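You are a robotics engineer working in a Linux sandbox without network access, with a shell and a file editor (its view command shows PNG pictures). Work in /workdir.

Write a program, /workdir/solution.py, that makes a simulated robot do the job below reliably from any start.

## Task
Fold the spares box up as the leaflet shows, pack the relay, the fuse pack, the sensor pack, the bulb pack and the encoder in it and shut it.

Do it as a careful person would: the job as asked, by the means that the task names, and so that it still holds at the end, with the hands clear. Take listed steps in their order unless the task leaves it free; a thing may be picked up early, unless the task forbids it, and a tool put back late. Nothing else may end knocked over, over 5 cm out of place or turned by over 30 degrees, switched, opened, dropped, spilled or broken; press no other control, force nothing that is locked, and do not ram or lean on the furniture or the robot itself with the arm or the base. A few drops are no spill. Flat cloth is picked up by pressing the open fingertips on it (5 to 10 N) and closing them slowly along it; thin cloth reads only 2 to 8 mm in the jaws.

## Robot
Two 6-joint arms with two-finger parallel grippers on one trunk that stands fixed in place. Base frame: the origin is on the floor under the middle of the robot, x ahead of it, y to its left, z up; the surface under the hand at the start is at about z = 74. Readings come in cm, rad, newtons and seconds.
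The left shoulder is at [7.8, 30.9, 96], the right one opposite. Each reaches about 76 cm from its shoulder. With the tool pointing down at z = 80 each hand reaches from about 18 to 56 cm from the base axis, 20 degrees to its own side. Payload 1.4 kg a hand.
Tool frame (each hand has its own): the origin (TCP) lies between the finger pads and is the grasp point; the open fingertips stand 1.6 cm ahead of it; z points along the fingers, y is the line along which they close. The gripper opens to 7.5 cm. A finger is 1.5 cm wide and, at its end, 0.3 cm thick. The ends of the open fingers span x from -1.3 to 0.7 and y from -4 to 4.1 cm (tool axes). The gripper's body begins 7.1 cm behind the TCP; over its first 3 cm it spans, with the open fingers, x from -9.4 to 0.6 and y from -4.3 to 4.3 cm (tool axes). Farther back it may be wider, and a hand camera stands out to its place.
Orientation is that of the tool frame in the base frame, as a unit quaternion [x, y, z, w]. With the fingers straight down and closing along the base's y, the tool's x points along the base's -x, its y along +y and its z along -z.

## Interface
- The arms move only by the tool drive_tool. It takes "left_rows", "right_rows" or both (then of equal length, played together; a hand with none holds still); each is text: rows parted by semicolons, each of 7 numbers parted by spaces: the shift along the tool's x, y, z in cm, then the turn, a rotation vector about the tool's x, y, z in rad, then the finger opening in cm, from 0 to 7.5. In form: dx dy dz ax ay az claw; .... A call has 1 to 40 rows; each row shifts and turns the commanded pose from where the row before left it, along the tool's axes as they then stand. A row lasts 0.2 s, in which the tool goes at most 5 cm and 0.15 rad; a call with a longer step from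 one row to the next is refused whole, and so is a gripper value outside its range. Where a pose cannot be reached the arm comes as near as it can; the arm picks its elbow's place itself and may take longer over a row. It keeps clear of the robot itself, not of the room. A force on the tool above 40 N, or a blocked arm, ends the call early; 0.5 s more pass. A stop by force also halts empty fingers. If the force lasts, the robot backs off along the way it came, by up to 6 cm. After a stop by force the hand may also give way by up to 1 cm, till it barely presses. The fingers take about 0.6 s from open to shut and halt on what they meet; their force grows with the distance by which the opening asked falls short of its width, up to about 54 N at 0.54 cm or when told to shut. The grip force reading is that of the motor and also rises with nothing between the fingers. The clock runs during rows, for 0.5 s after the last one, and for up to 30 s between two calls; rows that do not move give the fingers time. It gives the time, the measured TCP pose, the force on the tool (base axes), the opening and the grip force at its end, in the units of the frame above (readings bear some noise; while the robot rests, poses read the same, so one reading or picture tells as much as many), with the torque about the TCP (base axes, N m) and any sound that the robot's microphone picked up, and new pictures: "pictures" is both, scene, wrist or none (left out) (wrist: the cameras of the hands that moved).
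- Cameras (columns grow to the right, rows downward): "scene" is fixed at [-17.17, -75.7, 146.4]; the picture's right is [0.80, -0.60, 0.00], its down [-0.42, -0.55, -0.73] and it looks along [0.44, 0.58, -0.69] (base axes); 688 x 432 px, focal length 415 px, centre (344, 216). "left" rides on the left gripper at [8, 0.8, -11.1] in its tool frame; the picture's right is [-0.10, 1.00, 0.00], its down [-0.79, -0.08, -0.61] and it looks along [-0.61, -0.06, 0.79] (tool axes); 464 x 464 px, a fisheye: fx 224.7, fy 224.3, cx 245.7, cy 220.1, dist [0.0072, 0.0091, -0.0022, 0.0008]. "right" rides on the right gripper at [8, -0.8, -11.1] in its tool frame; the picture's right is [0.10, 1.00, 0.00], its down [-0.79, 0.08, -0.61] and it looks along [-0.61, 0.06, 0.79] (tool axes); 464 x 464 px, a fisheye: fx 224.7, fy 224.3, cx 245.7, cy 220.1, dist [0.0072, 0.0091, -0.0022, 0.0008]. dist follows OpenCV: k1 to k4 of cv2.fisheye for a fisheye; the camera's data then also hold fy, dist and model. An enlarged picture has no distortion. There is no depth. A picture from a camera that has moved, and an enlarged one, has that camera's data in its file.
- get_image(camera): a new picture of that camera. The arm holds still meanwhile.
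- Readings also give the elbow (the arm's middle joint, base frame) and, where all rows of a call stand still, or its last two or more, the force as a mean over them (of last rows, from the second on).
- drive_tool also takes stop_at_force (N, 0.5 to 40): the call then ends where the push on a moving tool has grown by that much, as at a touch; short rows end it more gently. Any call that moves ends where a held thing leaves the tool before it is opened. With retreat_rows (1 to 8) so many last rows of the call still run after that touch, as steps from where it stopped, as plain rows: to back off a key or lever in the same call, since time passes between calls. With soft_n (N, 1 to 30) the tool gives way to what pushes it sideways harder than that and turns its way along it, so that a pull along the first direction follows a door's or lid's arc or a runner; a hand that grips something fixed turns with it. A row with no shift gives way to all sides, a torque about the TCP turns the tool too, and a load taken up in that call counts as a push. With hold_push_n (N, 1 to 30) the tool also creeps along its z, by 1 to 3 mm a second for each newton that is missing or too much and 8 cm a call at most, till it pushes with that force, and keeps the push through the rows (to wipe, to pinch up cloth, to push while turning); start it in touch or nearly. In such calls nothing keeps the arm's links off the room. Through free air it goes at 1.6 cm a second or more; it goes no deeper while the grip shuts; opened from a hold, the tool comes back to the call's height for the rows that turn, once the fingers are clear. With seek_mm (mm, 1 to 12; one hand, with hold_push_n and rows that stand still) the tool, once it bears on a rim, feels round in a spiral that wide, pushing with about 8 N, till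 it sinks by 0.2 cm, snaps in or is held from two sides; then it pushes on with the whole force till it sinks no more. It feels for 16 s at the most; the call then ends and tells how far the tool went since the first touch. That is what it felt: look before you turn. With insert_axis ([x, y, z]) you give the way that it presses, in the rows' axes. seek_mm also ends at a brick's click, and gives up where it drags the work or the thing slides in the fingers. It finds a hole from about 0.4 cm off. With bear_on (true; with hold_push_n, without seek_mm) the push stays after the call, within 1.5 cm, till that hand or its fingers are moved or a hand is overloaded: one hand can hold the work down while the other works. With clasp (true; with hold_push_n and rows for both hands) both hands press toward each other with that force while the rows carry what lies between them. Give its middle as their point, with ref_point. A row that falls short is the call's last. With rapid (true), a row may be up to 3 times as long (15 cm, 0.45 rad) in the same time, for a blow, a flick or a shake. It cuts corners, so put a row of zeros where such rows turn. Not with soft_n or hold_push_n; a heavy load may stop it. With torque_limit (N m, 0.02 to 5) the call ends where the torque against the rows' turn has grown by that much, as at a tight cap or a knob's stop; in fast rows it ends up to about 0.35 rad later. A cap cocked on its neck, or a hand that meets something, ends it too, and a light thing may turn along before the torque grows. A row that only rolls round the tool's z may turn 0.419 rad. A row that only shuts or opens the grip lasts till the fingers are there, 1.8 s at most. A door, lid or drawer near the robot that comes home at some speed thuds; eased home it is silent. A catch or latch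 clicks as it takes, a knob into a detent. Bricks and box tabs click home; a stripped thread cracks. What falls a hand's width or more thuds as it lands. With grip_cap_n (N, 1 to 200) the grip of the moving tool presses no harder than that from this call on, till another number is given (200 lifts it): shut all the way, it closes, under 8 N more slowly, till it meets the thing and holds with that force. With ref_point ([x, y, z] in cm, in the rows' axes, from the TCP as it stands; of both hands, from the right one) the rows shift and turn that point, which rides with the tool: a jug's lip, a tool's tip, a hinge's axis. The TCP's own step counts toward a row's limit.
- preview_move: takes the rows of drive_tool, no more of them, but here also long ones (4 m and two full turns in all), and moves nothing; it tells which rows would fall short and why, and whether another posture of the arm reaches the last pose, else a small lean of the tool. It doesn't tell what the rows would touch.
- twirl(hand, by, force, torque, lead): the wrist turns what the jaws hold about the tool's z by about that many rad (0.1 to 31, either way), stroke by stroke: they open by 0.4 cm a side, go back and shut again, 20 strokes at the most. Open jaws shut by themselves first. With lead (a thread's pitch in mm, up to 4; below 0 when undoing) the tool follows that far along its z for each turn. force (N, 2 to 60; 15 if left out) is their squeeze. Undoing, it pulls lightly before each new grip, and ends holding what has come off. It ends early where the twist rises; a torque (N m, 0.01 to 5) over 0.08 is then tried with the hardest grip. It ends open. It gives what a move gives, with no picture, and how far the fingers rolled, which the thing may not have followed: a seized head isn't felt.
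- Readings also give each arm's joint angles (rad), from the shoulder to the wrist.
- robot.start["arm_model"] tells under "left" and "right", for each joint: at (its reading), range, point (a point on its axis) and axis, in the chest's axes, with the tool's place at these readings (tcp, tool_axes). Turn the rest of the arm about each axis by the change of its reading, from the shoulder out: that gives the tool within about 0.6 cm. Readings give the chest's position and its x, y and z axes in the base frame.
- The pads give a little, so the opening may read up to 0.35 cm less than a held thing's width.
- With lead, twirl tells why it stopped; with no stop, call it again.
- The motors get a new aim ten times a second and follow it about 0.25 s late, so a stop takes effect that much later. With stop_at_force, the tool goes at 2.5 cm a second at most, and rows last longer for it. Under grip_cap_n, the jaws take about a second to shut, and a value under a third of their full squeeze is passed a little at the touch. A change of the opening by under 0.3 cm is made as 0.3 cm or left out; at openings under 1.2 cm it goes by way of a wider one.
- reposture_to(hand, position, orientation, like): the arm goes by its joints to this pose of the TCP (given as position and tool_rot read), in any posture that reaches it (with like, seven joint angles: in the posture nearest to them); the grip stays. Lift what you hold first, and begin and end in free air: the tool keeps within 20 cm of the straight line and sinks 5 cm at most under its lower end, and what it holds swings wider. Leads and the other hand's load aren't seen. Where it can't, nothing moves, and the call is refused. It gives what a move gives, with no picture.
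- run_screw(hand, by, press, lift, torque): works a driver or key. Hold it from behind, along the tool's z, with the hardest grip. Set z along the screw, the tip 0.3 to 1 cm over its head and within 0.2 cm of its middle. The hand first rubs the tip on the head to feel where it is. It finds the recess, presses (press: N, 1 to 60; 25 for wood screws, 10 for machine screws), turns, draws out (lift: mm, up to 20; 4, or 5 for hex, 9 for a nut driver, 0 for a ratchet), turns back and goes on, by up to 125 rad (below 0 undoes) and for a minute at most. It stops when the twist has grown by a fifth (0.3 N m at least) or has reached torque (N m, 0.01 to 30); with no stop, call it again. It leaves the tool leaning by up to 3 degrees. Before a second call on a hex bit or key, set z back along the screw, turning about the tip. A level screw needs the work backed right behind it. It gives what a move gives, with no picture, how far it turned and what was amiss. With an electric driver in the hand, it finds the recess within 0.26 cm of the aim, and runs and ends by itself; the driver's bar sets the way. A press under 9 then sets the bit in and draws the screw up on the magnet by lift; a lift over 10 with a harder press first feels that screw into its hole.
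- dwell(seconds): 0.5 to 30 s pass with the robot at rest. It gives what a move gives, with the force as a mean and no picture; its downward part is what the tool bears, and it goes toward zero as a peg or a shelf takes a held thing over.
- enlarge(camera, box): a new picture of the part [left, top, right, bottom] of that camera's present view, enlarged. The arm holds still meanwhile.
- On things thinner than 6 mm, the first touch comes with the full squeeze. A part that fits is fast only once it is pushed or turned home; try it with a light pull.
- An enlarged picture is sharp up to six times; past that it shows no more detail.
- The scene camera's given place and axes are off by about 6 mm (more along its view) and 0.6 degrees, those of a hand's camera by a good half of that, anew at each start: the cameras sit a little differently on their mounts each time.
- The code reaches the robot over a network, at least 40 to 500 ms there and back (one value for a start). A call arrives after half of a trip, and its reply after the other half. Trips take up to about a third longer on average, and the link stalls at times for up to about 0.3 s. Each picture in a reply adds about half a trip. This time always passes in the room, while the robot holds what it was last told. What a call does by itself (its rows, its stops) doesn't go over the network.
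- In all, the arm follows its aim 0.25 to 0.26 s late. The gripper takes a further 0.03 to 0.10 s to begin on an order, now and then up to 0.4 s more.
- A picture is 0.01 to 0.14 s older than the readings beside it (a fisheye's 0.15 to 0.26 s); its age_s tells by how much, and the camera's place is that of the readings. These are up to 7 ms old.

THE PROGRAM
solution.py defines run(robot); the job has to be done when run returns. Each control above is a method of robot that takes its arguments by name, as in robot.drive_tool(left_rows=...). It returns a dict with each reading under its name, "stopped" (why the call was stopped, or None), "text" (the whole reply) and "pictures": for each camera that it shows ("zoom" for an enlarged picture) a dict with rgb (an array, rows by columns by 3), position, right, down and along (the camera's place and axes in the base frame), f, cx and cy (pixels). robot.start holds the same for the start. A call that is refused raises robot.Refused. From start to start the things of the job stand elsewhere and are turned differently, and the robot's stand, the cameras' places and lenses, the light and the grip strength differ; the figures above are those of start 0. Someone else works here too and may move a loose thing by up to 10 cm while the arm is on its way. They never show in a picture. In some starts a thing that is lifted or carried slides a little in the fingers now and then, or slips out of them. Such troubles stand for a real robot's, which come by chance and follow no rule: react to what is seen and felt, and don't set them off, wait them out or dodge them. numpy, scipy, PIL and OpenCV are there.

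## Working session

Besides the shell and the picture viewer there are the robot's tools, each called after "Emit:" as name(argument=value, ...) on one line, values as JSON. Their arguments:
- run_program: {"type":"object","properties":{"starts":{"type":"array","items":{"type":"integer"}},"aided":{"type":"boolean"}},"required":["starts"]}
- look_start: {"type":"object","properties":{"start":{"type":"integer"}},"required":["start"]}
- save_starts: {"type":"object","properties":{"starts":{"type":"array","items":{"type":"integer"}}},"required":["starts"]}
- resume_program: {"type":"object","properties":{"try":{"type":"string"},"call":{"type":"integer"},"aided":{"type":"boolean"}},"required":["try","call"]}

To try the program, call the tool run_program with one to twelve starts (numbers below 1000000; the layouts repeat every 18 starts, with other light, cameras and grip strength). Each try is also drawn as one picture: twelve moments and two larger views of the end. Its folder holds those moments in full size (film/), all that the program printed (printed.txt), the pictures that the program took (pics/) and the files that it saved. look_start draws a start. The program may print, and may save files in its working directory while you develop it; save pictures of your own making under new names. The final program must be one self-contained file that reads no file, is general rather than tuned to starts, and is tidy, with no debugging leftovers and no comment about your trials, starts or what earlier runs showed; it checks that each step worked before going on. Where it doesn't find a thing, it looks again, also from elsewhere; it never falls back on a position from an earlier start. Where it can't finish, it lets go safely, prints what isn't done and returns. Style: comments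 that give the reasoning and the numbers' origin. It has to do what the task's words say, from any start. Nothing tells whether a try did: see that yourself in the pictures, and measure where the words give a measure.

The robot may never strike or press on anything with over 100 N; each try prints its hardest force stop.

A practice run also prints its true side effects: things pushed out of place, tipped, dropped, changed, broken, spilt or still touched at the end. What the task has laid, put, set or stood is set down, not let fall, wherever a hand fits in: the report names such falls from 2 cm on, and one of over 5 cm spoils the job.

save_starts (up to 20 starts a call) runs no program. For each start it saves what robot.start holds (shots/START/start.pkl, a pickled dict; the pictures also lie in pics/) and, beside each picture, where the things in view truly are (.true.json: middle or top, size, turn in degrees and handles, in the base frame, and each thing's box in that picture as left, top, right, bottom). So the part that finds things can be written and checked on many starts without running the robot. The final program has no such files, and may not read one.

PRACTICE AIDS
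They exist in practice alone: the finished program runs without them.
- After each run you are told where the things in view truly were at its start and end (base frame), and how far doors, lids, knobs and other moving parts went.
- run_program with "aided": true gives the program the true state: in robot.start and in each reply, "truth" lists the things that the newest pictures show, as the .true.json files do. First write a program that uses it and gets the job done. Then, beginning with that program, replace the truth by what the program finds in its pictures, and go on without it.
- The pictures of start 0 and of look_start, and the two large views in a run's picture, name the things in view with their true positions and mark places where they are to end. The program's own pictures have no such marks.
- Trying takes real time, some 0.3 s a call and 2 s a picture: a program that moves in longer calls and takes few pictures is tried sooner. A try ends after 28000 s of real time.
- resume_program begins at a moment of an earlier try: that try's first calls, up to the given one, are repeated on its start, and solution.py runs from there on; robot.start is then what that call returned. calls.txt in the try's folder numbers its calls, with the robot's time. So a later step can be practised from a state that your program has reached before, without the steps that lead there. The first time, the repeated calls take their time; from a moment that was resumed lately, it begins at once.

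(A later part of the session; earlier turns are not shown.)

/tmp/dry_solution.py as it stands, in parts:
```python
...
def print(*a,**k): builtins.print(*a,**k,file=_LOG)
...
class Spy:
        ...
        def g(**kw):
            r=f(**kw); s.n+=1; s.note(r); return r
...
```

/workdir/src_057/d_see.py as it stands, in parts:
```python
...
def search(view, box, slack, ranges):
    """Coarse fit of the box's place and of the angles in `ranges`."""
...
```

```bash
cd /workdir; for r in 057_start32 054_start24 053_start15; do echo "#### $r"; awk '/===== raising the front/,/===== folding the lid/' runs/$r/log.txt | grep -vE "^ +\[[0-9]+\] (STOP|The|the|time)" | sed -E 's/true \([^)]*\)//; s/(Rside|Lside|Rbe|Lbe)=[^ ]* ?//g; s/cpu.*//' | cut -c1-170 | head -75; done
```

```text
#### 057_start32
===== raising the front wall and locking it over the ears
('Fold', 'top', 1, 49, 'right', 1, -15) None cost 3.2
  look[408 984s] r ok d [0.08 0.02 0.08] 0.0 at [ 41.5 -20.1] -168  Rfe=91/89 Lfe=90/90 
     edge 6.90: in [-0.65  0.81 -0.32] out [ 5.52  0.81 -0.54] tilt -2.1 op 6.17 g11 F [ 1  0 28]
     bent: in [-0.53  0.71 -0.35] out [2.64 0.69 3.22] tilt 48.4 op 4.77 g0 F [-2  5 26]
  look[421 1021s] r ok d [ 0.12  1.29 -0.07] -1.0 at [ 41.7 -21.4] -169  top=22/8 inner=18/30 Rfe=91/89 Lfe=90/89 
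('Hoist', 0, 'left', 1, -30) ('Hold', 'right side', 'right', 3, 1, -24, 18.0, 2.2, np.int64(0), 11) cost 4.4
  look[426 1034s] r ok d [ 0.41  0.02 -0.09] -0.3 at [ 41.3 -21.5] -169  top=22/8 inner=18/30 Rfe=91/89 Lfe=90/89 
  look[430 1040s] l ok d [-0.2  -0.33 -0.03] 1.2 at [ 41.4 -21.1] -168  top=21/8 inner=17/30 Rfe=91/89 Lfe=89/89 
     gripped: in [7.9  0.39 2.96] out [8.02 0.39 2.81] tilt -51.7 op 0.19 g59 F [-7 12 11]
    goal 36 at 24 lag 1.4 off [ 0.19 -0.88 -1.05] fw 1.6 op 0.2 g59
    goal 60 at 51 lag 1.2 off [ 0.17 -1.25 -0.26] fw 3.1 op 0.2 g58
    goal 87 at 87 lag -1.6 off [0.4  1.51 1.66] fw 1.2 op 0.2 g59
    goal 90 at 90 lag -1.3 off [0.28 1.25 1.7 ] fw -0.3 op 0.2 g59
     swung: in [-1.22  0.28  9.78] out [-1.03  0.27  9.76] tilt -5.7 op 0.19 g59 F [-5 11  4]
  look[447 1082s] r ok d [-0.89  1.72  0.05] -0.9 at [ 42.6 -22.6] -169  front=43/44 top=12/11 inner=12/10 Rfe=89/89 Lfe=89/90 
  plan: here None there 4.6 ('Roll', 2, -50, 'left', 1, -30)
draw ('Hold', 'right side', 'right', -3, 1, 0, 0.0, 2.2, np.int64(0), 0) [ 42.5 -17.5] -180
  look[449 1095s] r ok d [0.56 0.03 0.06] 0.1 at [ 42.1 -22.7] -169  front=43/44 top=12/11 inner=11/10 Rfe=89/89 Lfe=89/90 
  look[458 1108s] r ok d [-0.07 -0.25  0.08] 0.6 at [ 42.4 -17.3] -179  front=44/44 top=11/11 inner=11/10 Rfe=89/89 Lfe=89/90 
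('Roll', 2, -50, 'left', 1, -30) ('Hold', 'left side', 'right', 3, 1, 0, 18.0, 2.2, np.int64(0), 11) cost 4.2
straighten ('Hold', 'right side', 'right', -3, 1, 0, 0.0, 2.2, np.int64(0), 0)
('Roll', 2, -50, 'left', 1, -30) ('Hold', 'left side', 'right', 3, 1, 0, 18.0, 2.2, np.int64(0), 11) cost 4.2
  look[468 1129s] r ok d [-0.12 -0.18  0.01] 0.4 at [ 42.6 -17.1] -179  front=44/44 top=11/11 inner=11/10 Rfe=89/89 Lfe=89/90 
  look[473 1138s] l ok d [ 0.64 -0.22 -0.18] 1.3 at [ 41.9 -16.9] -177  front=44/44 top=11/11 inner=11/10 Rfe=89/89 Lfe=89/90 
     swayed: in [ 0.62 -0.28  1.16] out [ 0.82 -0.28  1.13] tilt -9.9 op 0.21 g59 F [-10  -2  17]
     under: in [5.3  1.32 5.47] out [7.89 1.29 2.34] tilt -50.5 op 4.07 g0 F [-2  3  2]
     up: in [1.25 0.47 7.98] out [5.62 0.42 2.55] tilt -51.4 op 6.97 g0 F [-1  4  0]
     righted: in [-0.01 -0.35  1.23] out [ 0.2  -0.35  1.22] tilt -0.2 op 0.21 g59 F [ 6  0 17]
     up: in [-1.19  0.44  8.12] out [2.34 0.41 3.96] tilt -49.9 op 5.46 g0 F [ 0  4 -1]
    goal 44 at 44 lag -0.1 off [0.47 0.15 0.07] fw -0.1 op 4.7 g0
    goal 65 at 65 lag -0.2 off [ 0.51  0.02 -0.19] fw -0.3 op 3.8 g1
    goal 86 at 86 lag -0.3 off [ 0.54 -0.01 -0.29] fw -0.6 op 3.2 g3
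    goal 107 at 104 lag 0.1 off [ 0.4  -0.04  0.16] fw -0.5 op 2.7 g2
    goal 126 at 117 lag 0.5 off [0.18 0.01 0.58] fw 0.1 op 3.0 g2
    goal 138 at 123 lag 0.7 off [-0.02  0.04  0.96] fw 0.9 op 3.0 g2
    goal 144 at 138 lag 0.2 off [-0.37 -0.12  0.53] fw 1.2 op 2.7 g3
    goal 159 at 150 lag 0.3 off [-0.4   0.08  0.73] fw 1.6 op 2.2 g6
    goal 162 at 153 lag 0.4 off [-0.18  0.22  0.69] fw 2.1 op 2.0 g7
    goal 162 at 162 lag 0.0 off [-0.24  0.06 -0.13] fw 2.1 op 1.9 g2
     squeeze -8 1.6 0 200: in [-1.19 -0.33  2.61] out [-0.14 -0.34  2.49] tilt -7.3 op 1.05 g53 F [ 2 -6  5]
     squeeze 0 1.6 0 200: in [-1.08 -0.34  2.52] out [-0.24 -0.35  2.52] tilt -0.8 op 0.84 g40 F [-4  9  4]
     squeeze 0 0.5 20 10: in [-0.95  0.26  1.71] out [-0.13  0.25  1.72] tilt -0.1 op 0.82 g40 F [-2  4 26]
     squeeze 0 0.5 20 6: in [-0.93  0.25  1.72] out [-0.11  0.24  1.72] tilt -0.0 op 0.82 g40 F [-2  4 27]
     squeeze 0 0.5 14 40: in [-0.97  0.02  1.96] out [-0.15  0.01  1.97] tilt -0.0 op 0.82 g40 F [-4  8 21]
     squeeze 8 0.5 14 40: in [-1.12 -0.02  1.92] out [-0.12  0.    2.03] tilt 7.1 op 1.01 g38 F [-4 11 21]
     squeeze 0 0.8 0 20: in [-1.01 -0.32  2.26] out [-0.15 -0.32  2.27] tilt 0.8 op 0.86 g16 F [ 1 -1  8]
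   [506] left hand out of reach, approached as far as the arm can: row 3 (row 3: the arm would meet the other arm; short by 0.8 cm and 0.0 rad)
  look[513 1209s] r ok d [ 0.01 -0.92  0.14] 0.3 at [ 41.9 -16. ] -177  front=67/52 top=49/33 inner=46/74 Rfe=89/87 Lfe=89/90 
   FAILED the front wall springs open
  look[515 1214s] r ok d [ 0.09  0.83 -0.  ] -0.2 at [ 41.8 -16.8] -177  front=57/52 top=47/33 inner=57/74 Rfe=89/87 Lfe=89/90 
('Roll', -2, -42, 'left', 1, -30) ('Hold', 'right side', 'right', 3, 1, -36, 18.0, 2.2, np.int64(0), 11) cost 6.0
straighten ('Hold', 'right side', 'right', 3, -1, 0, 0.0, 2.2, np.int64(0), 0)
  look[517 1221s] r ok d [0.1  0.28 0.04] -0.2 at [ 41.7 -17.1] -178  front=56/52 top=47/33 inner=58/74 Rfe=89/87 Lfe=89/90 
('Roll', -2, -42, 'left', 1, -30) ('Hold', 'right side', 'right', 3, 1, -36, 18.0, 2.2, np.int64(0), 11) cost 6.1
  look[527 1242s] r ok d [ 0.06  0.18 -0.03] 0.4 at [ 41.7 -17.3] -177  front=55/52 top=47/33 inner=57/74 Rfe=89/88 Lfe=89/90 
  look[532 1250s] l ok d [ 0.77 -0.85 -0.17] 0.7 at [ 40.9 -16.4] -177  front=56/52 top=47/33 inner=57/74 Rfe=89/88 Lfe=89/90 
     swayed: in [0.99 0.85 1.97] out [1.2  0.84 1.93] tilt -9.7 op 0.21 g59 F [ 2 -6 18]
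     under: in [-3.37  0.19  7.59] out [2.16 0.16 2.53] tilt -42.6 op 7.50 g0 F [-4  4  2]
     up: in [-4.84  0.11  8.65] out [0.63 0.03 3.51] tilt -43.6 op 7.50 g0 F [-4  8  1]
     righted: in [0.14 0.83 2.08] out [0.35 0.83 2.08] tilt -0.2 op 0.21 g59 F [-2 -2 18]
     up: in [-3.01  0.76  3.91] out [0.06 0.83 2.17] tilt -29.0 op 3.53 g1 F [-2  4  5]
    goal 126 at 126 lag -1.1 off [ 1.01  0.23 -1.58] fw -1.4 op 3.0 g1
    goal 147 at 147 lag -0.2 off [ 0.73  0.36 -0.95] fw -1.6 op 2.7 g0
    goal 162 at 162 lag 0.1 off [ 0.59  0.41 -0.84] fw -1.5 op 2.0 g1
     squeeze -8 1.6 0 200: in [-1.37  0.5   1.67] out [-0.33  0.47  1.56] tilt -7.0 op 1.05 g58 F [ 5 -8  3]
     squeeze 0 1.6 0 200: in [-1.29  0.7   1.46] out [-0.45  0.68  1.46] tilt -1.1 op 0.84 g45 F [-3  6  2]
     squeeze 0 0.5 20 10: in [-1.3   1.17  0.75] out [-0.46  1.15  0.75] tilt -0.8 op 0.84 g44 F [-3  3 23]
     squeeze 0 0.5 20 6: in [-1.3   1.17  0.75] out [-0.46  1.15  0.75] tilt -0.8 op 0.84 g44 F [-2  4 23]
     squeeze 0 0.5 14 40: in [-1.28  0.99  0.93] out [-0.44  0.97  0.93] tilt -0.8 op 0.84 g45 F [-4  7 18]
     squeeze 8 0.5 14 40: in [-1.39  0.96  0.87] out [-0.37  0.98  0.98] tilt 6.5 op 1.03 g37 F [-6 13 18]
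     squeeze 0 0.8 0 20: in [-1.29  0.5   1.31] out [-0.43  0.5   1.32] tilt 0.4 op 0.86 g16 F [ 1 -3  4]
  look[560 1301s] l BAD d [0. 0. 0.] -0.0 at [ 40.9 -16.4] -177  front=56/52 top=47/34 inner=57/74 Rfe=89/89 Lfe=89/88 
  look[563 1312s] r ok d [-0.51  0.14  0.16] -0.1 at [ 41.4 -16.6] -177  front=58/52 top=50/34 inner=56/74 Rfe=89/89 Lfe=89/88 
   FAILED the front wall springs open
#### 054_start24
===== raising the front wall and locking it over the ears
  plan: here None there 3.8 ('Fold', 'top', 0, 49, 'right', 1, -15)
draw ('Hold', 'right side', 'right', 3, -1, 0, 0.0, 2.2, np.int64(0), 0) [ 42.5 -15. ] -145
  look[280 775s] r ok d [ 0.02 -0.09  0.02] -0.1 at [37.3 -9.9] -146  Rfe=88/88 Lfe=88/88 
  look[289 788s] r ok d [-0.16  0.04 -0.01] -0.3 at [ 42.5 -14.9] -146  Rfe=89/88 Lfe=88/88 
('Fold', 'top', 0, 49, 'right', 1, -15) None cost 2.8
  look[291 794s] r ok d [ 0.14 -0.19 -0.1 ] 0.6 at [ 42.3 -14.9] -145  Rfe=88/88 Lfe=87/88 
     edge 6.90: in [-0.88  0.86 -0.43] out [ 5.79  0.92 -0.64] tilt -1.7 op 6.68 g12 F [-1 -1 28]
     bent: in [-0.65  0.47 -0.2 ] out [2.6  0.47 3.66] tilt 49.9 op 5.04 g0 F [-2  3 25]
  look[302 833s] r ok d [0.41 1.11 0.1 ] -0.1 at [ 42.6 -16. ] -145  top=18/12 inner=25/28 Rfe=88/88 Lfe=87/88 
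  plan: here None there 4.6 ('Roll', 0, -50, 'left', 1, 0)
carry encoder ('Carry', 'left', 0, 0, 3) [33.3  14.01] -> [26. 14.]
   seen off by [0.57 0.25] 0 at [33.9 14.3] 0 
   width 3.67 tip [ 0.48 -0.28  0.11]
   put off by [-0.22 -0.34] at [26.3 13.8] 90 
draw ('Hold', 'right side', 'right', -3, 1, 0, 0.0, 2.2, np.int64(0), 0) [38.  -7.5] -166
  look[324 885s] r ok d [ 0.01  0.03 -0.01] -0.1 at [ 42.6 -16.1] -145  top=18/12 inner=25/28 Rfe=88/88 Lfe=87/88 
  look[334 900s] r ok d [ 0.02 -0.01  0.04] -0.0 at [37.9 -7.6] -166  top=18/12 inner=25/28 Rfe=88/88 Lfe=88/88 
('Roll', 2, -50, 'left', 1, 0) ('Hold', 'right side', 'right', 3, 1, -36, 18.0, 2.2, np.int64(0), 11) cost 3.2
straighten ('Hold', 'right side', 'right', -3, 1, 0, 0.0, 2.2, np.int64(0), 0)
('Roll', 2, -50, 'left', 1, 0) ('Hold', 'right side', 'right', 3, 1, -36, 18.0, 2.2, np.int64(0), 11) cost 3.2
  look[344 919s] r ok d [ 0.54  0.14 -0.04] -0.4 at [37.4 -7.9] -166  top=18/12 inner=25/28 Rfe=88/88 Lfe=88/88 
  look[348 926s] l ok d [ 0.66 -0.27 -0.03] -0.7 at [36.7 -7.8] -167  top=17/12 inner=24/28 Rfe=88/88 Lfe=88/88 
     swayed: in [0.84 0.34 1.9 ] out [1.06 0.34 1.86] tilt -9.4 op 0.22 g60 F [ 3  0 16]
     under: in [8.05 0.55 1.45] out [8.05 0.55 1.45] tilt -50.5 op 0.00 g44 F [-4  0  4]
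     up: in [1.28 0.75 6.89] out [5.81 0.82 1.75] tilt -48.6 op 6.85 g1 F [-2  5  2]
     righted: in [0.08 0.34 2.08] out [0.3  0.34 2.08] tilt -0.4 op 0.22 g60 F [-2 -3 19]
     up: in [0.48 0.52 5.3 ] out [4.25 0.68 1.9 ] tilt -42.1 op 5.08 g2 F [-4 13  3]
   FAILED the front wall does not come up
  look[365 960s] l ok d [-0.11  0.51  0.04] -0.0 at [36.9 -8.3] -167  top=27/22 inner=28/31 Rfe=87/88 Lfe=87/88 
('Roll', 0, -50, 'left', 1, 0) ('Hold', 'right side', 'right', 3, 1, -36, 18.0, 2.2, np.int64(0), 11) cost 4.8
straighten ('Hold', 'right side', 'right', 0, 1, 0, 0.0, 2.2, np.int64(0), 0)
  look[368 973s] r ok d [ 0.07 -0.24 -0.02] 0.1 at [36.8 -8.1] -167  top=27/22 inner=28/31 Rfe=87/88 Lfe=88/88 
('Roll', 0, -50, 'left', 1, 0) ('Hold', 'right side', 'right', 3, 1, -36, 18.0, 2.2, np.int64(0), 11) cost 4.5
  look[377 990s] r ok d [0.54 0.13 0.01] -0.7 at [36.3 -8.3] -168  top=26/22 inner=27/30 Rfe=87/88 Lfe=88/88 
  look[381 997s] l ok d [ 0.96  0.12 -0.06] -0.4 at [35.4 -8.6] -168  top=25/22 inner=26/30 Rfe=87/88 Lfe=87/88 
     swayed: in [0.76 0.09 1.81] out [0.96 0.09 1.77] tilt -9.0 op 0.20 g60 F [ 3  2 15]
     under: in [7.42 0.49 2.25] out [7.42 0.49 2.25] tilt -50.9 op 0.00 g46 F [-2  2  4]
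     up: in [1.13 0.64 6.54] out [5.37 0.75 1.79] tilt -48.2 op 6.37 g2 F [-4  8  4]
     righted: in [-0.03  0.17  1.99] out [0.17 0.17 1.99] tilt 0.3 op 0.20 g60 F [-3 -1 17]
     up: in [0.47 0.34 4.65] out [4.09 0.5  1.58] tilt -40.3 op 4.75 g2 F [-3 14  7]
   FAILED the front wall does not come up
  look[397 1030s] l ok d [-0.04  0.62  0.05] -1.3 at [35.6 -9.2] -169  front=2/1 top=28/27 inner=30/30 Rfe=86/88 Lfe=87/88 
  plan: here None there 5.8 ('Roll', -2, -50, 'left', -1, 15)
draw ('Hold', 'right side', 'right', 0, 1, 0, 0.0, 2.2, np.int64(0), 0) [ 36.5 -12.5] -152
  look[400 1049s] r ok d [-0.02 -0.35  0.01] 0.3 at [35.5 -8.9] -169  front=2/1 top=28/27 inner=30/30 Rfe=86/88 Lfe=87/88 
  look[410 1063s] r ok d [ 0.13  0.04 -0.02] 0.1 at [ 36.3 -12.7] -152  front=1/1 top=28/27 inner=30/30 Rfe=86/88 Lfe=87/88 
('Roll', -2, -50, 'left', -1, 15) ('Hold', 'right side', 'right', 3, -1, -12, 18.0, 2.2, np.int64(0), 11) cost 4.5
straighten ('Hold', 'right side', 'right', 0, 1, 0, 0.0, 2.2, np.int64(0), 0)
('Roll', -2, -50, 'left', -1, 15) ('Hold', 'right side', 'right', 3, -1, -12, 18.0, 2.2, np.int64(0), 11) cost 4.5
  look[421 1088s] r ok d [ 0.46 -0.14  0.06] 0.0 at [ 35.9 -12.7] -152  front=2/1 top=28/27 inner=30/30 Rfe=87/88 Lfe=88/88 
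  look[426 1096s] l ok d [ 0.99  0.18 -0.08] -0.4 at [ 35.1 -13.4] -152  top=27/26 inner=30/30 Rfe=87/88 Lfe=88/88 
     swayed: in [ 0.11 -0.16  1.82] out [ 0.3  -0.16  1.78] tilt -10.8 op 0.20 g60 F [ 4  2 14]
     under: in [ 7.28 -0.3   2.72] out [ 7.28 -0.3   2.72] tilt -50.4 op 0.00 g46 F [-1  3  3]
     up: in [ 1.41 -0.49  6.41] out [ 5.5  -0.41  1.97] tilt -47.5 op 6.04 g1 F [-3  7  3]
     righted: in [-0.26 -0.01  1.82] out [-0.06 -0.01  1.82] tilt -0.9 op 0.20 g60 F [-4  0 16]
     up: in [ 1.04 -0.85  4.06] out [ 4.87 -0.64  1.04] tilt -38.9 op 4.88 g1 F [-4  9  1]
   FAILED the front wall does not come up
  look[444 1131s] r ok d [-0.47  0.41  0.09] -0.9 at [ 35.7 -13.5] -153  top=28/27? inner=32/31 Rfe=87/88 Lfe=88/88 
('Roll', -2, -50, 'left', -1, 15) ('Hold', 'right side', 'right', 3, -1, -12, 18.0, 2.2, np.int64(0), 11) cost 6.0
straighten ('Hold', 'right side', 'right', 3, -1, 0, 0.0, 2.2, np.int64(0), 0)
  look[446 1137s] r ok d [0.13 0.3  0.01] -0.5 at [ 35.7 -13.8] -154  top=28/27 inner=32/31 Rfe=88/88 Lfe=88/88 
('Roll', -2, -50, 'left', -1, 15) ('Hold', 'right side', 'right', 3, -1, -12, 18.0, 2.2, np.int64(0), 11) cost 6.1
  look[455 1155s] r ok d [ 0.64  0.02 -0.01] 0.1 at [ 35.2 -14.1] -153  top=28/27 inner=32/30 Rfe=88/88 Lfe=88/88 
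  look[459 1162s] l ok d [ 0.84  0.19 -0.06] -0.6 at [ 34.5 -14.7] -154  top=28/27 inner=32/30 Rfe=88/88 Lfe=88/88 
     swayed: in [0.15 0.03 1.86] out [0.35 0.03 1.82] tilt -10.8 op 0.20 g60 F [ 5  1 14]
     under: in [7.14 0.3  2.77] out [7.14 0.3  2.77] tilt -50.5 op 0.00 g45 F [-2  3  2]
     up: in [1.15 0.21 6.54] out [5.13 0.34 2.2 ] tilt -47.8 op 5.89 g1 F [-6 10  4]
     righted: in [-0.24  0.05  1.87] out [-0.04  0.05  1.87] tilt -1.3 op 0.20 g60 F [-1 -2 16]
     up: in [1.23 0.08 3.6 ] out [5.06 0.32 0.7 ] tilt -37.9 op 4.81 g1 F [-4 12  5]
   FAILED the front wall does not come up
  look[477 1196s] r ok d [-0.4   0.23  0.1 ] -0.9 at [ 35.  -14.7] -155  top=30/27 inner=31/31 Rfe=88/88 Lfe=88/88 
  plan: here None there 7.8 ('Roll', 2, -50, 'left', 1, -15)
draw ('Hold', 'right side', 'right', 3, -1, 0, 0.0, 2.2, np.int64(0), 0) [ 41.  -12.5] -166
  look[479 1209s] r ok d [ 0.08  0.15 -0.01] -0.1 at [ 34.9 -14.9] -155  top=30/27 inner=31/31 Rfe=88/88 Lfe=88/88 
#### 053_start15
===== raising the front wall and locking it over the ears
('Fold', 'top', 0, 49, 'left', 1, -30) None cost 4.8
  look[348 825s] l ok d [-0.1   0.04 -0.1 ] 0.0 at [ 33.9 -15.6] 144  Rfe=95/91 Lfe=94/91 
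     edge 6.90: in [-0.92  0.63  0.03] out [ 5.94  0.66 -0.11] tilt -1.1 op 6.86 g8 F [-3  3 28]
     bent: in [-0.68  0.53  0.12] out [2.6  0.55 3.96] tilt 49.6 op 5.05 g0 F [ 1  1 26]
  look[360 864s] l ok d [1.04 1.2  0.03] -0.4 at [ 32.4 -16. ] 144  top=24/17 inner=25/29 Rfe=95/91 Lfe=93/91 
  plan: here None there 4.6 ('Roll', 0, -50, 'left', 1, -30)
draw ('Hold', 'left side', 'right', 3, -1, 0, 0.0, 2.2, np.int64(0), 0) [ 32. -20.] 152
  look[365 878s] r ok d [0.29 0.32 0.03] 0.0 at [ 32.  -16.1] 144  top=24/17 inner=25/29? Rfe=94/91 Lfe=93/91 
  look[374 890s] r ok d [ 0.17 -0.13 -0.  ] 0.0 at [ 31.6 -19.8] 152  top=24/17 inner=25/29? Rfe=94/91? Lfe=93/91 
('Roll', 0, -50, 'left', 1, -30) ('Hold', 'left side', 'right', 3, -1, 36, 18.0, 2.2, np.int64(0), 11) cost 3.9
straighten ('Hold', 'right side', 'right', 0, 1, 24, 0.0, 2.2, np.int64(0), 0)
  look[376 895s] r ok d [ 0.04 -0.21  0.01] 0.0 at [ 31.6 -19.6] 152  top=24/17 inner=25/29 Rfe=93/91 Lfe=92/91 
('Roll', 0, -50, 'left', 1, -30) ('Hold', 'left side', 'right', 3, -1, 36, 18.0, 2.2, np.int64(0), 11) cost 4.1
  look[387 917s] r ok d [0.32 0.14 0.09] 0.0 at [ 31.3 -19.6] 152  top=24/17 inner=25/29 Rfe=93/89 Lfe=93/91 
  look[393 925s] l ok d [ 0.57  0.17 -0.06] 0.0 at [ 30.7 -19.5] 152  top=23/17 inner=23/29 Rfe=93/89 Lfe=93/91 
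     swayed: in [ 0.39 -0.52  1.63] out [ 0.59 -0.52  1.6 ] tilt -10.0 op 0.20 g57 F [ 1  2 11]
     under: in [7.07 0.44 0.87] out [7.07 0.44 0.87] tilt -50.2 op 0.00 g0 F [1 1 3]
     up: in [1.46 0.89 5.35] out [4.84 1.06 1.34] tilt -48.9 op 5.25 g0 F [ 2  6 -1]
     righted: in [-0.4  -1.03  1.53] out [-0.2  -1.03  1.53] tilt -1.2 op 0.20 g57 F [ 6 -6 14]
     up: in [-0.75  0.81  5.61] out [1.8  0.91 2.8 ] tilt -46.9 op 3.80 g0 F [1 8 1]
    goal 70 at 70 lag -0.6 off [ 0.83 -0.87 -0.92] fw -0.7 op 3.5 g0
    goal 92 at 92 lag -0.4 off [ 0.85 -0.98 -0.33] fw -1.1 op 2.9 g0
    goal 113 at 95 lag 0.1 off [ 0.84 -0.88  0.51] fw -1.0 op 2.7 g0
    goal 116 at 95 lag 0.2 off [ 0.87 -0.87  0.67] fw -0.7 op 2.7 g0
    goal 116 at 95 lag 0.3 off [ 0.71 -0.9   0.73] fw -0.4 op 2.7 g0
    goal 116 at 95 lag 0.3 off [ 0.73 -0.91  0.73] fw -0.1 op 2.7 g0
    goal 116 at 95 lag 0.3 off [ 0.72 -0.91  0.73] fw 0.2 op 2.7 g0
    goal 116 at 95 lag 0.2 off [ 0.68 -0.97  0.71] fw 0.5 op 2.7 g0
    goal 116 at 95 lag 0.2 off [ 0.62 -0.98  0.72] fw 0.7 op 2.7 g0
    goal 116 at 95 lag 0.1 off [ 0.65 -1.    0.63] fw 0.9 op 2.7 g0
    goal 116 at 98 lag 0.1 off [ 0.64 -1.01  0.62] fw 1.0 op 2.7 g0
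    goal 119 at 98 lag 0.2 off [ 0.66 -1.03  0.78] fw 1.2 op 2.7 g0
    goal 119 at 98 lag 0.2 off [ 0.6  -1.08  0.8 ] fw 1.5 op 2.7 g0
    goal 119 at 98 lag 0.1 off [ 0.6  -1.09  0.78] fw 1.6 op 2.7 g0
    goal 119 at 101 lag 0.1 off [ 0.61 -1.08  0.71] fw 1.7 op 2.7 g0
    goal 122 at 101 lag 0.2 off [ 0.59 -1.12  0.96] fw 2.0 op 2.7 g0
    goal 122 at 101 lag 0.1 off [ 0.61 -1.16  0.87] fw 2.1 op 2.7 g0
    goal 122 at 101 lag 0.2 off [ 0.6  -1.1   0.92] fw 2.4 op 2.7 g0
    goal 122 at 104 lag 0.1 off [ 0.65 -1.17  0.85] fw 2.5 op 2.7 g0
   FAILED the inner wall does not go down
  look[428 975s] r ok d [ 0.02  0.97 -0.  ] 0.5 at [ 30.2 -20.3] 153  front=52/53 top=49/31 inner=1/25 Rfe=93/93 Lfe=92/91 
('Roll', -2, -42, 'left', 1, -30) ('Hold', 'left side', 'right', 3, -1, 36, 18.0, 2.2, np.int64(0), 11) cost 5.4
('Roll', -2, -42, 'left', 1, -30) ('Hold', 'left side', 'right', 3, -1, 36, 18.0, 2.2, np.int64(0), 11) cost 5.4
  look[431 991s] r ok d [-0.3   0.13  0.02] -1.1 at [ 30.5 -20.6] 152  front=52/53 top=50/31 inner=1/25 Rfe=93/93 Lfe=92/91 
  look[435 998s] l ok d [-0.21 -0.06 -0.11] -0.2 at [ 30.7 -20.6] 151  front=53/53 top=50/31 inner=1/25 Rfe=93/93 Lfe=92/91 
     swayed: in [ 0.1  -0.27  2.03] out [ 0.3  -0.27  2.  ] tilt -10.7 op 0.20 g57 F [-4  1 17]
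     under: in [ 3.23 -0.15  6.96] out [ 6.61 -0.31  3.78] tilt -44.4 op 4.65 g0 F [-3  2  2]
     up: in [ 0.38 -0.08  7.84] out [ 5.04 -0.27  3.46] tilt -44.2 op 6.40 g0 F [-2  4  1]
     righted: in [-0.74 -0.42  1.9 ] out [-0.54 -0.42  1.89] tilt -1.8 op 0.20 g57 F [ 5  0 16]
     up: in [-1.71  0.17  7.31] out [1.43 0.06 4.38] tilt -43.8 op 4.29 g0 F [-2  5  0]
    goal 71 at 71 lag -0.1 off [ 0.21  0.19 -0.04] fw -0.1 op 3.7 g1
    goal 92 at 92 lag -0.1 off [ 0.21 -0.38 -0.1 ] fw -0.3 op 2.7 g2
    goal 113 at 113 lag -0.3 off [ 0.21 -0.27 -0.18] fw -0.6 op 2.6 g6
    goal 134 at 125 lag 0.4 off [ 0.17 -0.1   0.66] fw -0.1 op 2.9 g2
    goal 147 at 131 lag 0.5 off [ 0.06 -0.11  1.02] fw 0.5 op 2.6 g3
    goal 153 at 153 lag -0.2 off [-0.12 -0.19 -0.08] fw 0.2 op 2.3 g3
    goal 162 at 162 lag -0.1 off [-0.16 -0.15  0.06] fw 0.1 op 1.9 g4
     squeeze -8 1.6 0 200: in [-0.98 -0.27  2.55] out [ 0.13 -0.29  2.4 ] tilt -7.7 op 1.12 g57 F [ 4 -4  3]
     squeeze 0 1.6 0 200: in [-0.81 -0.2   2.38] out [ 0.05 -0.21  2.37] tilt -1.3 op 0.86 g43 F [-2 10  2]
     squeeze 0 0.5 20 10: in [-0.59  0.19  0.45] out [0.33 0.18 0.45] tilt -0.3 op 0.92 g11 F [ 2  3 20]
     squeeze 0 0.5 20 6: in [-0.61  0.16  0.48] out [0.31 0.15 0.48] tilt -0.3 op 0.92 g6 F [ 2  4 20]
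     squeeze 0 0.5 14 40: in [-0.7   0.07  0.55] out [0.19 0.06 0.54] tilt -0.5 op 0.89 g32 F [ 0  6 15]
     squeeze 8 0.5 14 40: in [-0.78  0.08  0.54] out [0.17 0.1  0.61] tilt 4.3 op 0.96 g36 F [-1 13 15]
     squeeze 0 0.8 0 20: in [-0.77 -0.13  0.73] out [ 0.12 -0.13  0.73] tilt 0.4 op 0.89 g20 F [ 5 -4  0]
  look[473 1060s] l ok d [-0.12 -0.33  0.03] 0.4 at [ 30.9 -20.4] 152  front=90/90 top=90/75 inner=90/104 Rfe=90/90 Lfe=90/90 
('Hold', 'front', 2, 18.0, 'right', 1, 0) None cost 0.8
  look[476 1070s] r ok d [ 0.28 -0.02  0.07] -0.0 at [ 30.7 -20.2] 152  front=92/90 top=90/75 inner=90/104 Rfe=89/90 Lfe=90/90 
     squeeze -8 1.6 0 200: in [-2.7   0.3   1.81] out [-1.86  0.31  1.63] tilt -11.9 op 0.86 g57 F [-2 -3  3]
     squeeze 0 1.6 0 200: in [-2.78  0.25  1.72] out [-1.92  0.26  1.65] tilt -5.0 op 0.86 g57 F [4 0 5]
   [483] heard: click, click
     squeeze 0 0.5 20 10: in [-3.3   0.44 -0.03] out [-2.39  0.46 -0.13] tilt -6.2 op 0.92 g12 F [ 2  0 21]
     squeeze 0 0.8 0 20: in [-3.14  0.39  0.28] out [-2.25  0.4   0.19] tilt -5.8 op 0.89 g22 F [3 2 2]
  look[488 1089s] r ok d [ 0.14  1.93 -0.05] 0.7 at [ 29.7 -21.9] 152  front=92/90 top=90/80 inner=90/99 Rfe=89/90 Lfe=89/90 
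CK 488 s4 1089s
```

```bash
cd /workdir; grep -hE "look\[.* ok .*front=([3-6][0-9])/" runs/05[0347]_start*/log.txt -H | sed -E 's/runs\///; s/\/log.txt.*(front=)/ \1/; s/(Rside|Lside|Rbe|Lbe|Rfe|Lfe)=[^ ]* ?//g; s/cpu.*//' | awk '{k=$1; if(c[k]++<3) print}' | cut -c1-100 | head -60
```

```text
050_start13 front=52/52 top=46/33 inner=65/74 
050_start13 front=51/52 top=49/33 inner=65/74 
050_start13 front=50/52 top=46/33 inner=63/74 
050_start16 front=51/50 top=15/21 inner=11/3 
050_start16 front=52/50 top=15/21 inner=11/3 
050_start16 front=51/50 top=15/21 inner=11/3 
050_start3 front=50/52 top=54/46 inner=50/60 Lwing=-0/1? 
050_start3 front=50/52 top=55/46 inner=51/60 Lwing=-0/1? 
050_start3 front=50/51 top=55/46 inner=52/60 Lwing=-0/1 
053_start15 front=52/53 top=49/31 inner=1/25 
053_start15 front=52/53 top=50/31 inner=1/25 
053_start15 front=53/53 top=50/31 inner=1/25 
053_start2 front=56/52 top=48/30 inner=47/65 Rwing=0/1? 
053_start2 front=48/52 top=52/30 inner=46/65 Rwing=0/1? 
053_start2 front=50/52 top=52/30 inner=46/65 Rwing=0/1? 
053_start9 front=52/52 top=53/46 inner=47/56 
053_start9 front=52/52 top=49/46 inner=55/56 
053_start9 front=53/52 top=49/46 inner=55/56 
054_start28 front=51/52 top=54/49 inner=65/60 
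054_start28 front=50/52 top=56/49 inner=51/60 
054_start28 front=51/52 top=56/49 inner=51/60 
057_start29 front=55/52 top=40/58 inner=38/17 
057_start29 front=54/52 top=40/58 inner=37/17 
057_start29 front=54/52 top=36/58 inner=43/17 
057_start32 front=43/44 top=12/11 inner=12/10 
057_start32 front=43/44 top=12/11 inner=11/10 
057_start32 front=44/44 top=11/11 inner=11/10 
057_start36 front=62/52 top=40/40 inner=43/50 
057_start36 front=55/52 top=48/51 inner=56/50 Lwing=-0/1? 
057_start36 front=54/52 top=48/51 inner=56/50 Lwing=-0/1? 
057_start51 front=33/29 top=16/30 inner=19/8 
057_start51 front=32/29 top=16/30 inner=19/8 
057_start51 front=32/30 top=16/30 inner=19/8 
057_start59 front=44/42 top=16/30 inner=17/1 
057_start59 front=43/42 top=15/30 inner=17/1 
057_start59 front=43/42 top=16/30 inner=17/1 
057_start63 front=51/52 top=50/57 inner=48/40 
057_start63 front=52/52 top=48/57 inner=51/40 
057_start63 front=54/52 top=49/57 inner=52/40 
```

```bash
cd /workdir; cat > /tmp/sq.py <<'E'
import re,glob,sys
for f in sorted(glob.glob('/workdir/runs/%s_start*/log.txt'%sys.argv[1])):
    L=open(f).read().split('\n');out=[];cur=None
    for i,l in enumerate(L):
        if l.startswith("('Roll'"): kind='R'
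        if l.startswith("('Hold', 'front'"): kind='H'
        if l.startswith("('Seat'"): kind='S'
        if l.startswith('=====') and 'lid' in l: break
        m=re.search(r'squeeze (\S+ \S+ \S+ \S+): in \[ *(\S+) +(\S+) +(\S+) *\].*op (\S+) g(\d+)',l)
        if m:
            if m[1].startswith('-8'): cur=[kind];out.append(cur)
            cur.append('z%.1f/%s/g%s'%(float(m[4]),m[5],m[6]))
        if 'click' in l and cur is not None: cur.append('CLICK'*l.count('click'))
        m=re.search(r'look\[.* ok .*front=\S+/(\S+) top=\S+/(\S+) inner=\S+/(\S+)',l)
        if m and cur is not None and not cur[-1].startswith('->'): cur.append('-> %s %s %s'%m.groups())
    print(f.split('/')[-2])
    for c in out[:4]: print('    ',' '.join(c))
E
python3 /tmp/sq.py '05[0347]' | cut -c1-200
```

```text
050_start1
     R z2.8/1.16/g51 z2.7/1.16/g50 z-0.3/1.35/g8 z-0.3/1.35/g8 z-0.1/0.86/g38 z-0.0/0.99/g45 z0.4/0.89/g20 -> 90 77 102
     H z2.0/0.86/g51 z2.0/0.86/g52 CLICKCLICK z-0.2/0.92/g10 z0.0/0.92/g19 -> 90 82 97
050_start11
050_start12
     R z2.8/1.10/g58 z2.7/1.03/g56 CLICKCLICK z-0.1/0.91/g11 z0.3/0.91/g17 -> 89 88 91
050_start13
     R z2.5/1.07/g43 z2.3/0.85/g32 z1.9/0.85/g30 z1.9/0.85/g31 z2.0/0.81/g40 z1.9/1.00/g47 z2.2/0.85/g20 -> 52 33 74
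     R z2.2/1.07/g52 z1.9/0.81/g43 z-0.1/0.93/g10 z-0.2/0.89/g9 z-0.0/0.81/g52 z-0.1/1.00/g52 z0.3/0.89/g20 -> 52? 34 74
     R z1.8/1.11/g52 z1.6/0.85/g49 z-0.2/0.96/g11 z-0.3/0.93/g10 z-0.1/0.85/g52 z-0.2/0.96/g52 z0.0/0.93/g18 -> 53 34 74 CLICK CLICK
050_start14
     R z1.2/0.00/g39 -> 0 28 5
     R z1.3/0.00/g41
     R z0.9/0.00/g46
     R z1.5/0.00/g45 -> 0 27 5
050_start15
     R z1.0/0.00/g42 -> -0 14 69
     R z0.8/0.00/g44 -> -0 14 75 CLICK CLICK
050_start16
     R z2.5/0.58/g8 z2.5/0.51/g5 z2.1/0.26/g13 -> 50 21 3
     R z2.2/1.12/g52 z2.1/0.86/g52 CLICKCLICK z-0.3/0.93/g10 z-0.0/0.90/g19 -> 89 86 93
050_start17
     R z3.1/1.07/g55 z3.1/1.07/g53 z0.7/1.33/g13 z-0.3/1.44/g8 z-0.1/0.93/g34 z-0.1/0.93/g35 z0.2/0.89/g16 -> 90 78 101
     H z1.9/0.85/g60 z1.8/0.85/g60 CLICKCLICK z-0.5/0.93/g10 z-0.1/0.93/g16 -> 89 84 95
050_start23
     R z3.0/1.12/g60 z3.0/1.12/g60 z0.4/1.52/g13 z-0.2/1.62/g6 z-0.1/1.09/g32 z-0.1/1.06/g34 z0.3/0.89/g16 -> 90 77 102
     H z2.2/0.86/g60 z2.1/0.86/g60 CLICKCLICK z-0.0/0.92/g12 z0.2/0.92/g18 -> 89 83 96
050_start27
     R z2.6/1.09/g52 z2.5/0.92/g47 z0.5/1.02/g11 z-0.1/1.05/g6 z-0.1/0.85/g39 z-0.1/0.99/g46 z0.2/0.88/g16 -> 90 74 105
     H z2.2/0.85/g52 z2.1/0.85/g52 CLICKCLICK z0.1/0.95/g10 z0.4/0.92/g20 -> 89 83 96
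050_start3
     R z2.9/1.29/g60 z2.9/1.28/g60 z1.4/1.55/g14 z0.2/1.77/g6 z0.4/1.43/g33 z0.4/1.43/g39 z0.9/1.21/g15 -> 52 46 60
     R z2.6/0.95/g60 z2.5/0.87/g60 CLICKCLICK z1.5/0.95/g12 z1.9/0.92/g16 -> 90 80 99
050_start6
     R z2.7/1.16/g60 z2.6/1.09/g57 z0.0/1.39/g10 z0.0/1.35/g9 z0.2/0.92/g35 z0.2/0.99/g39 z0.5/0.89/g16 -> 90 78 101
     H z2.0/0.86/g60 z2.0/0.86/g60 CLICKCLICK z-0.1/0.92/g12 z0.3/0.92/g18 -> 89 83 96
053_start0
     R z3.2/1.10/g54 z3.1/1.03/g53 z0.1/1.14/g9 z0.1/1.14/g10 z0.4/0.88/g28 z0.3/0.97/g33 z0.8/0.90/g18 -> 90 78 101
     H z2.1/0.86/g53 z2.0/0.86/g53 CLICKCLICK z0.2/0.92/g10 z0.3/0.90/g20 -> 89 84 95
053_start10
     R z3.2/1.16/g32 z3.1/1.16/g32 z0.9/1.54/g13 z-0.3/1.78/g4 z-0.1/0.89/g32 z-0.1/0.92/g38 z0.4/0.89/g18 -> 90 79 100
     H z2.0/0.86/g50 z2.0/0.86/g50 CLICKCLICK z-0.6/0.95/g9 z-0.1/0.92/g19 -> 89 85 94
053_start11
     R z3.1/1.09/g53 z3.0/1.04/g51 z0.5/1.20/g12 z0.1/1.26/g7 z0.2/0.87/g38 z0.3/0.98/g44 z0.7/0.90/g17 -> 90 77 102
     H z2.1/0.87/g53 z2.0/0.87/g53 CLICKCLICK z-0.1/0.92/g10 z0.2/0.90/g20 -> 89 83 96
053_start13
     R z2.8/1.15/g49 z2.7/1.11/g47 z0.9/1.37/g12 z-0.2/1.52/g8 z-0.0/1.15/g33 z-0.1/1.22/g39 z0.3/0.93/g19 -> 90 76 103
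     H z2.1/0.85/g52 z2.0/0.85/g52 CLICKCLICK z0.1/0.93/g11 z0.4/0.89/g18 -> 89 84 96
053_start14
     R z3.2/1.10/g59 z3.1/1.06/g59 z1.7/1.22/g14 z0.1/1.41/g8 z0.2/0.95/g31 z0.1/0.99/g39 z0.6/0.91/g16 -> 90 79 100
     H z1.9/0.87/g59 z1.9/0.87/g59 CLICKCLICK z-0.2/0.95/g12 z0.1/0.91/g16 -> 89 84 96
053_start15
     R z2.5/1.12/g57 z2.4/0.86/g43 z0.5/0.92/g11 z0.5/0.92/g6 z0.6/0.89/g32 z0.5/0.96/g36 z0.7/0.89/g20 -> 90 75 104
     H z1.8/0.86/g57 z1.7/0.86/g57 CLICKCLICK z-0.0/0.92/g12 z0.3/0.89/g22 -> 90 80 99
053_start2
     R z2.2/1.22/g56 z2.1/1.06/g46 z-0.0/1.06/g10 z-0.0/1.06/g9 z-0.0/1.02/g32 z0.0/0.92/g34 z0.1/0.92/g16 -> 52 30 65
     R z1.7/0.96/g58 z1.5/0.82/g54 z0.2/0.92/g12 z0.1/0.92/g7 z0.2/0.86/g32 z0.2/0.96/g38 z0.3/0.92/g16 -> 90 75 104
     H z1.8/0.86/g58 z2.6/0.86/g58 z0.8/0.92/g12 z0.0/0.96/g8 z0.1/0.92/g32 z-0.0/0.89/g31 z0.3/0.89/g18 -> 90 74 105 CLICKCLICK -> 90 81 98
053_start23
     R z2.4/1.25/g56 z2.4/1.19/g54 z0.8/1.39/g13 z0.3/1.55/g4 z0.1/0.92/g31 z-0.0/0.92/g36 z0.3/0.89/g18 -> 90 77 102
     H z2.1/0.86/g60 z2.1/0.86/g60 CLICKCLICK z0.0/0.92/g8 z0.3/0.89/g17 -> 89 83 96
053_start4
053_start7
     R z3.5/1.18/g52 z3.4/1.18/g52 z0.7/1.63/g12 z-0.0/1.74/g5 z0.2/1.44/g31 z0.1/1.41/g34 z0.6/0.89/g21 -> 90 70 105
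     H z2.0/0.85/g54 z1.9/0.85/g54 CLICKCLICK z0.0/0.93/g11 z0.3/0.93/g21 -> 89 83 96
053_start8
     R z3.0/1.16/g57 z2.9/1.12/g55 z1.8/1.28/g14 z0.5/1.56/g10 z0.5/0.88/g33 z0.3/0.92/g36 z0.8/0.90/g17 -> 90 78 101
     H z1.9/0.86/g58 z1.8/0.86/g58 CLICKCLICK z-0.0/0.92/g9 z-0.0/0.92/g17 -> 89 84 95
053_start9
     R z3.2/1.39/g52 z3.1/1.39/g52 z0.7/2.36/g12 z-0.1/2.57/g3 z-0.0/2.11/g30 z0.1/0.97/g28 z0.4/0.88/g23 -> 52 46 56
     R z1.5/1.04/g51 z1.4/0.88/g44 CLICKCLICK z-0.1/0.94/g9 z0.3/0.92/g19 -> 90 81 98
054_start19
     R z2.7/1.15/g51 z2.6/1.10/g48 z-0.2/1.28/g10 z-0.2/1.28/g5 z0.0/0.86/g38 z-0.0/0.97/g42 z0.4/0.90/g17 -> 90 77 102
     H z2.1/0.86/g51 z2.0/0.86/g51 CLICKCLICK z-0.2/0.94/g10 z0.1/0.92/g20 -> 89 83 96
054_start21
     R z2.7/1.26/g52 z2.6/1.21/g49 z0.6/1.39/g13 z0.2/1.43/g8 z0.4/0.88/g34 z0.4/0.94/g37 z0.9/0.90/g16 -> 90 78 101
     H z2.2/0.85/g60 z2.1/0.85/g61 CLICKCLICK z-0.1/0.92/g9 z0.3/0.92/g17 -> 89 84 95
054_start22
     R z3.2/1.12/g60 z3.1/1.10/g58 z1.9/1.21/g14 z0.2/1.44/g10 z0.2/0.86/g34 z0.2/0.94/g37 z0.8/0.90/g16 -> 90 78 101
     H z2.2/0.86/g60 z2.1/0.86/g60 CLICKCLICK z-0.1/0.92/g13 z0.2/0.90/g17 -> 89 83 96
054_start24
     R z2.2/0.00/g46 -> 1 56 30
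     R z1.8/0.00/g46
     R z1.8/0.00/g43 CLICK CLICK
054_start25
     R z3.3/1.15/g49 z3.2/1.15/g49 z1.8/1.41/g13 z0.0/1.60/g9 z0.1/1.12/g27 z0.1/1.15/g34 z0.6/0.90/g20 -> 90 77 102
     H z2.1/0.86/g54 z2.1/0.86/g54 CLICKCLICK z-0.3/0.93/g11 z-0.1/0.90/g20 -> 89 84 95
054_start28
     R z3.2/1.33/g46 z3.2/1.33/g45 z1.4/1.87/g13 z0.5/2.30/g10 z0.6/1.87/g31 z0.4/0.97/g27 z0.9/0.90/g22 -> 52 49 60
     R z1.6/1.05/g50 z1.6/0.86/g46 CLICKCLICK z-0.5/0.94/g9 z0.2/0.90/g18 -> 90 82 97
054_start30
     R z3.0/1.12/g49 z3.0/1.09/g48 z0.7/1.38/g14 z-0.2/1.51/g8 z0.0/0.96/g33 z-0.1/1.01/g38 z0.5/0.91/g16 -> 90 79 100
     H z2.1/0.86/g58 z2.0/0.86/g58 CLICKCLICK z0.0/0.91/g12 z0.3/0.91/g17 -> 89 84 96
054_start33
054_start34
     R z2.9/1.11/g52 z2.8/0.89/g44 CLICKCLICK z0.2/0.96/g10 z0.7/0.93/g19 -> 89 84 95
054_start35
     R z2.9/1.10/g60 z2.8/1.08/g60 z0.2/1.31/g12 z-0.3/1.40/g6 z-0.1/0.94/g34 z-0.1/1.01/g38 z0.3/0.90/g17 -> 90 78 101
     H z1.9/0.85/g60 z1.9/0.85/g59 CLICKCLICK z-0.5/0.92/g10 z-0.1/0.92/g18 -> 89 84 95
054_start41
     R z3.3/1.37/g51 z3.2/1.38/g52 z1.2/2.08/g15 z0.4/2.42/g10 z0.5/1.80/g33 z0.3/0.98/g32 z0.6/0.90/g16 -> 90 79 100 CLICKCLICK z1.8/0.91/g21 -> 90 80 99
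054_start45
     R z2.7/1.10/g52 z2.6/1.05/g52 CLICKCLICK z-0.1/0.94/g10 z0.3/0.90/g19 -> 89 85 94
057_start20
     R z2.1/1.15/g58 z2.0/0.87/g42 z1.8/0.86/g42 z1.8/0.86/g42 z1.8/0.86/g42 z1.8/1.03/g35 z1.8/0.91/g16 -> 90 78 101
     H z2.1/0.86/g58 z2.1/0.86/g58 CLICKCLICK z0.1/0.93/g9 z0.2/0.91/g17 -> 90 82 97
057_start26
     R z2.6/1.10/g58 z2.6/1.06/g57 z0.0/1.27/g13 z-0.2/1.30/g8 z-0.1/0.94/g32 z-0.0/0.98/g32 z0.3/0.90/g17 -> 90 78 101
     H z2.1/0.86/g58 z2.0/0.86/g58 CLICKCLICK z-0.3/0.92/g9 z0.0/0.91/g17 -> 89 84 96
057_start29
     R z2.9/1.17/g49 z2.9/1.14/g47 z0.9/1.53/g14 z-0.3/1.67/g7 z-0.2/1.34/g33 z-0.1/1.46/g38 z0.1/0.88/g19 -> 90 70 106
     H z2.1/0.83/g53 z2.1/0.83/g53 CLICKCLICK z-0.2/0.92/g10 z0.2/0.92/g20 -> 89 83 96
057_start31
057_start32
     R z2.6/1.05/g53 z2.5/0.84/g40 z1.7/0.82/g40 z1.7/0.82/g40 z2.0/0.82/g40 z1.9/1.01/g38 z2.3/0.86/g16 -> 52 33 74
     R z1.7/1.05/g58 z1.5/0.84/g45 z0.8/0.84/g44 z0.8/0.84/g44 z0.9/0.84/g45 z0.9/1.03/g37 z1.3/0.86/g16 -> 52 34 74
     R z2.0/1.07/g59 z1.9/0.84/g56 z0.4/0.94/g15 z0.7/0.92/g6 z0.2/0.86/g31 z0.3/1.03/g35 z0.7/0.88/g16 -> 52 30 74
     R z1.7/1.11/g59 z1.5/0.84/g59 z-0.1/0.90/g10 z-0.1/0.90/g10 z0.0/0.86/g33 z0.0/1.11/g35 z0.4/0.90/g15 -> 52 33 74
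057_start36
     R z3.6/1.33/g41 z3.6/1.37/g42 z2.2/1.66/g13 z1.0/2.20/g9 z1.2/2.02/g29 z1.0/2.02/g30 z1.5/1.51/g16 -> 52 40 50
     R z1.8/1.12/g54 z1.7/0.86/g44 CLICKCLICK z-0.2/0.94/g10 z0.5/0.90/g20 -> 89 83 96
057_start40
057_start42
     R z3.4/1.30/g52 z3.2/1.32/g53 z0.9/2.18/g12 z-0.2/2.49/g6 z-0.1/2.05/g32 z-0.1/1.47/g26 z0.3/0.90/g16 -> 90 80 99 CLICKCLICK z1.7/0.90/g20 -> 90 81 98
057_start48
057_start51
     R z3.3/1.10/g57 z3.3/1.08/g57 z1.2/1.42/g13 z0.2/1.54/g8 z0.4/1.25/g29 z0.3/1.20/g36 z0.6/0.89/g21 -> 90 70 107
     H z2.0/0.84/g57 z1.9/0.84/g58 CLICKCLICK z0.0/0.94/g10 z0.4/0.91/g21 -> 90 82 96
057_start59
     R z3.4/1.31/g60 z3.4/1.35/g60 z1.2/2.17/g14 z0.5/2.43/g10 z0.6/1.77/g29 z0.4/1.03/g35 z0.6/0.89/g17 -> 90 78 100
     H z1.9/0.86/g60 z1.9/0.86/g60 CLICKCLICK z0.2/0.93/g10 z0.4/0.91/g18 -> 89 83 96
057_start63
     R z3.3/1.36/g42 z3.1/1.40/g43 z2.8/1.46/g14 z2.8/1.67/g5 z2.5/1.55/g41 z2.2/1.74/g41 z2.6/1.58/g18 -> 52 57 40
     R z2.1/1.15/g52 z2.0/0.93/g42 z-0.1/1.02/g10 z-0.2/1.02/g5 z-0.0/0.84/g52 z-0.2/0.96/g52 z0.2/0.90/g18 -> 90 77 102
     H z2.1/0.87/g52 z2.0/0.87/g52 CLICKCLICK z-0.2/0.93/g10 z0.2/0.90/g19 -> 89 84 95
```

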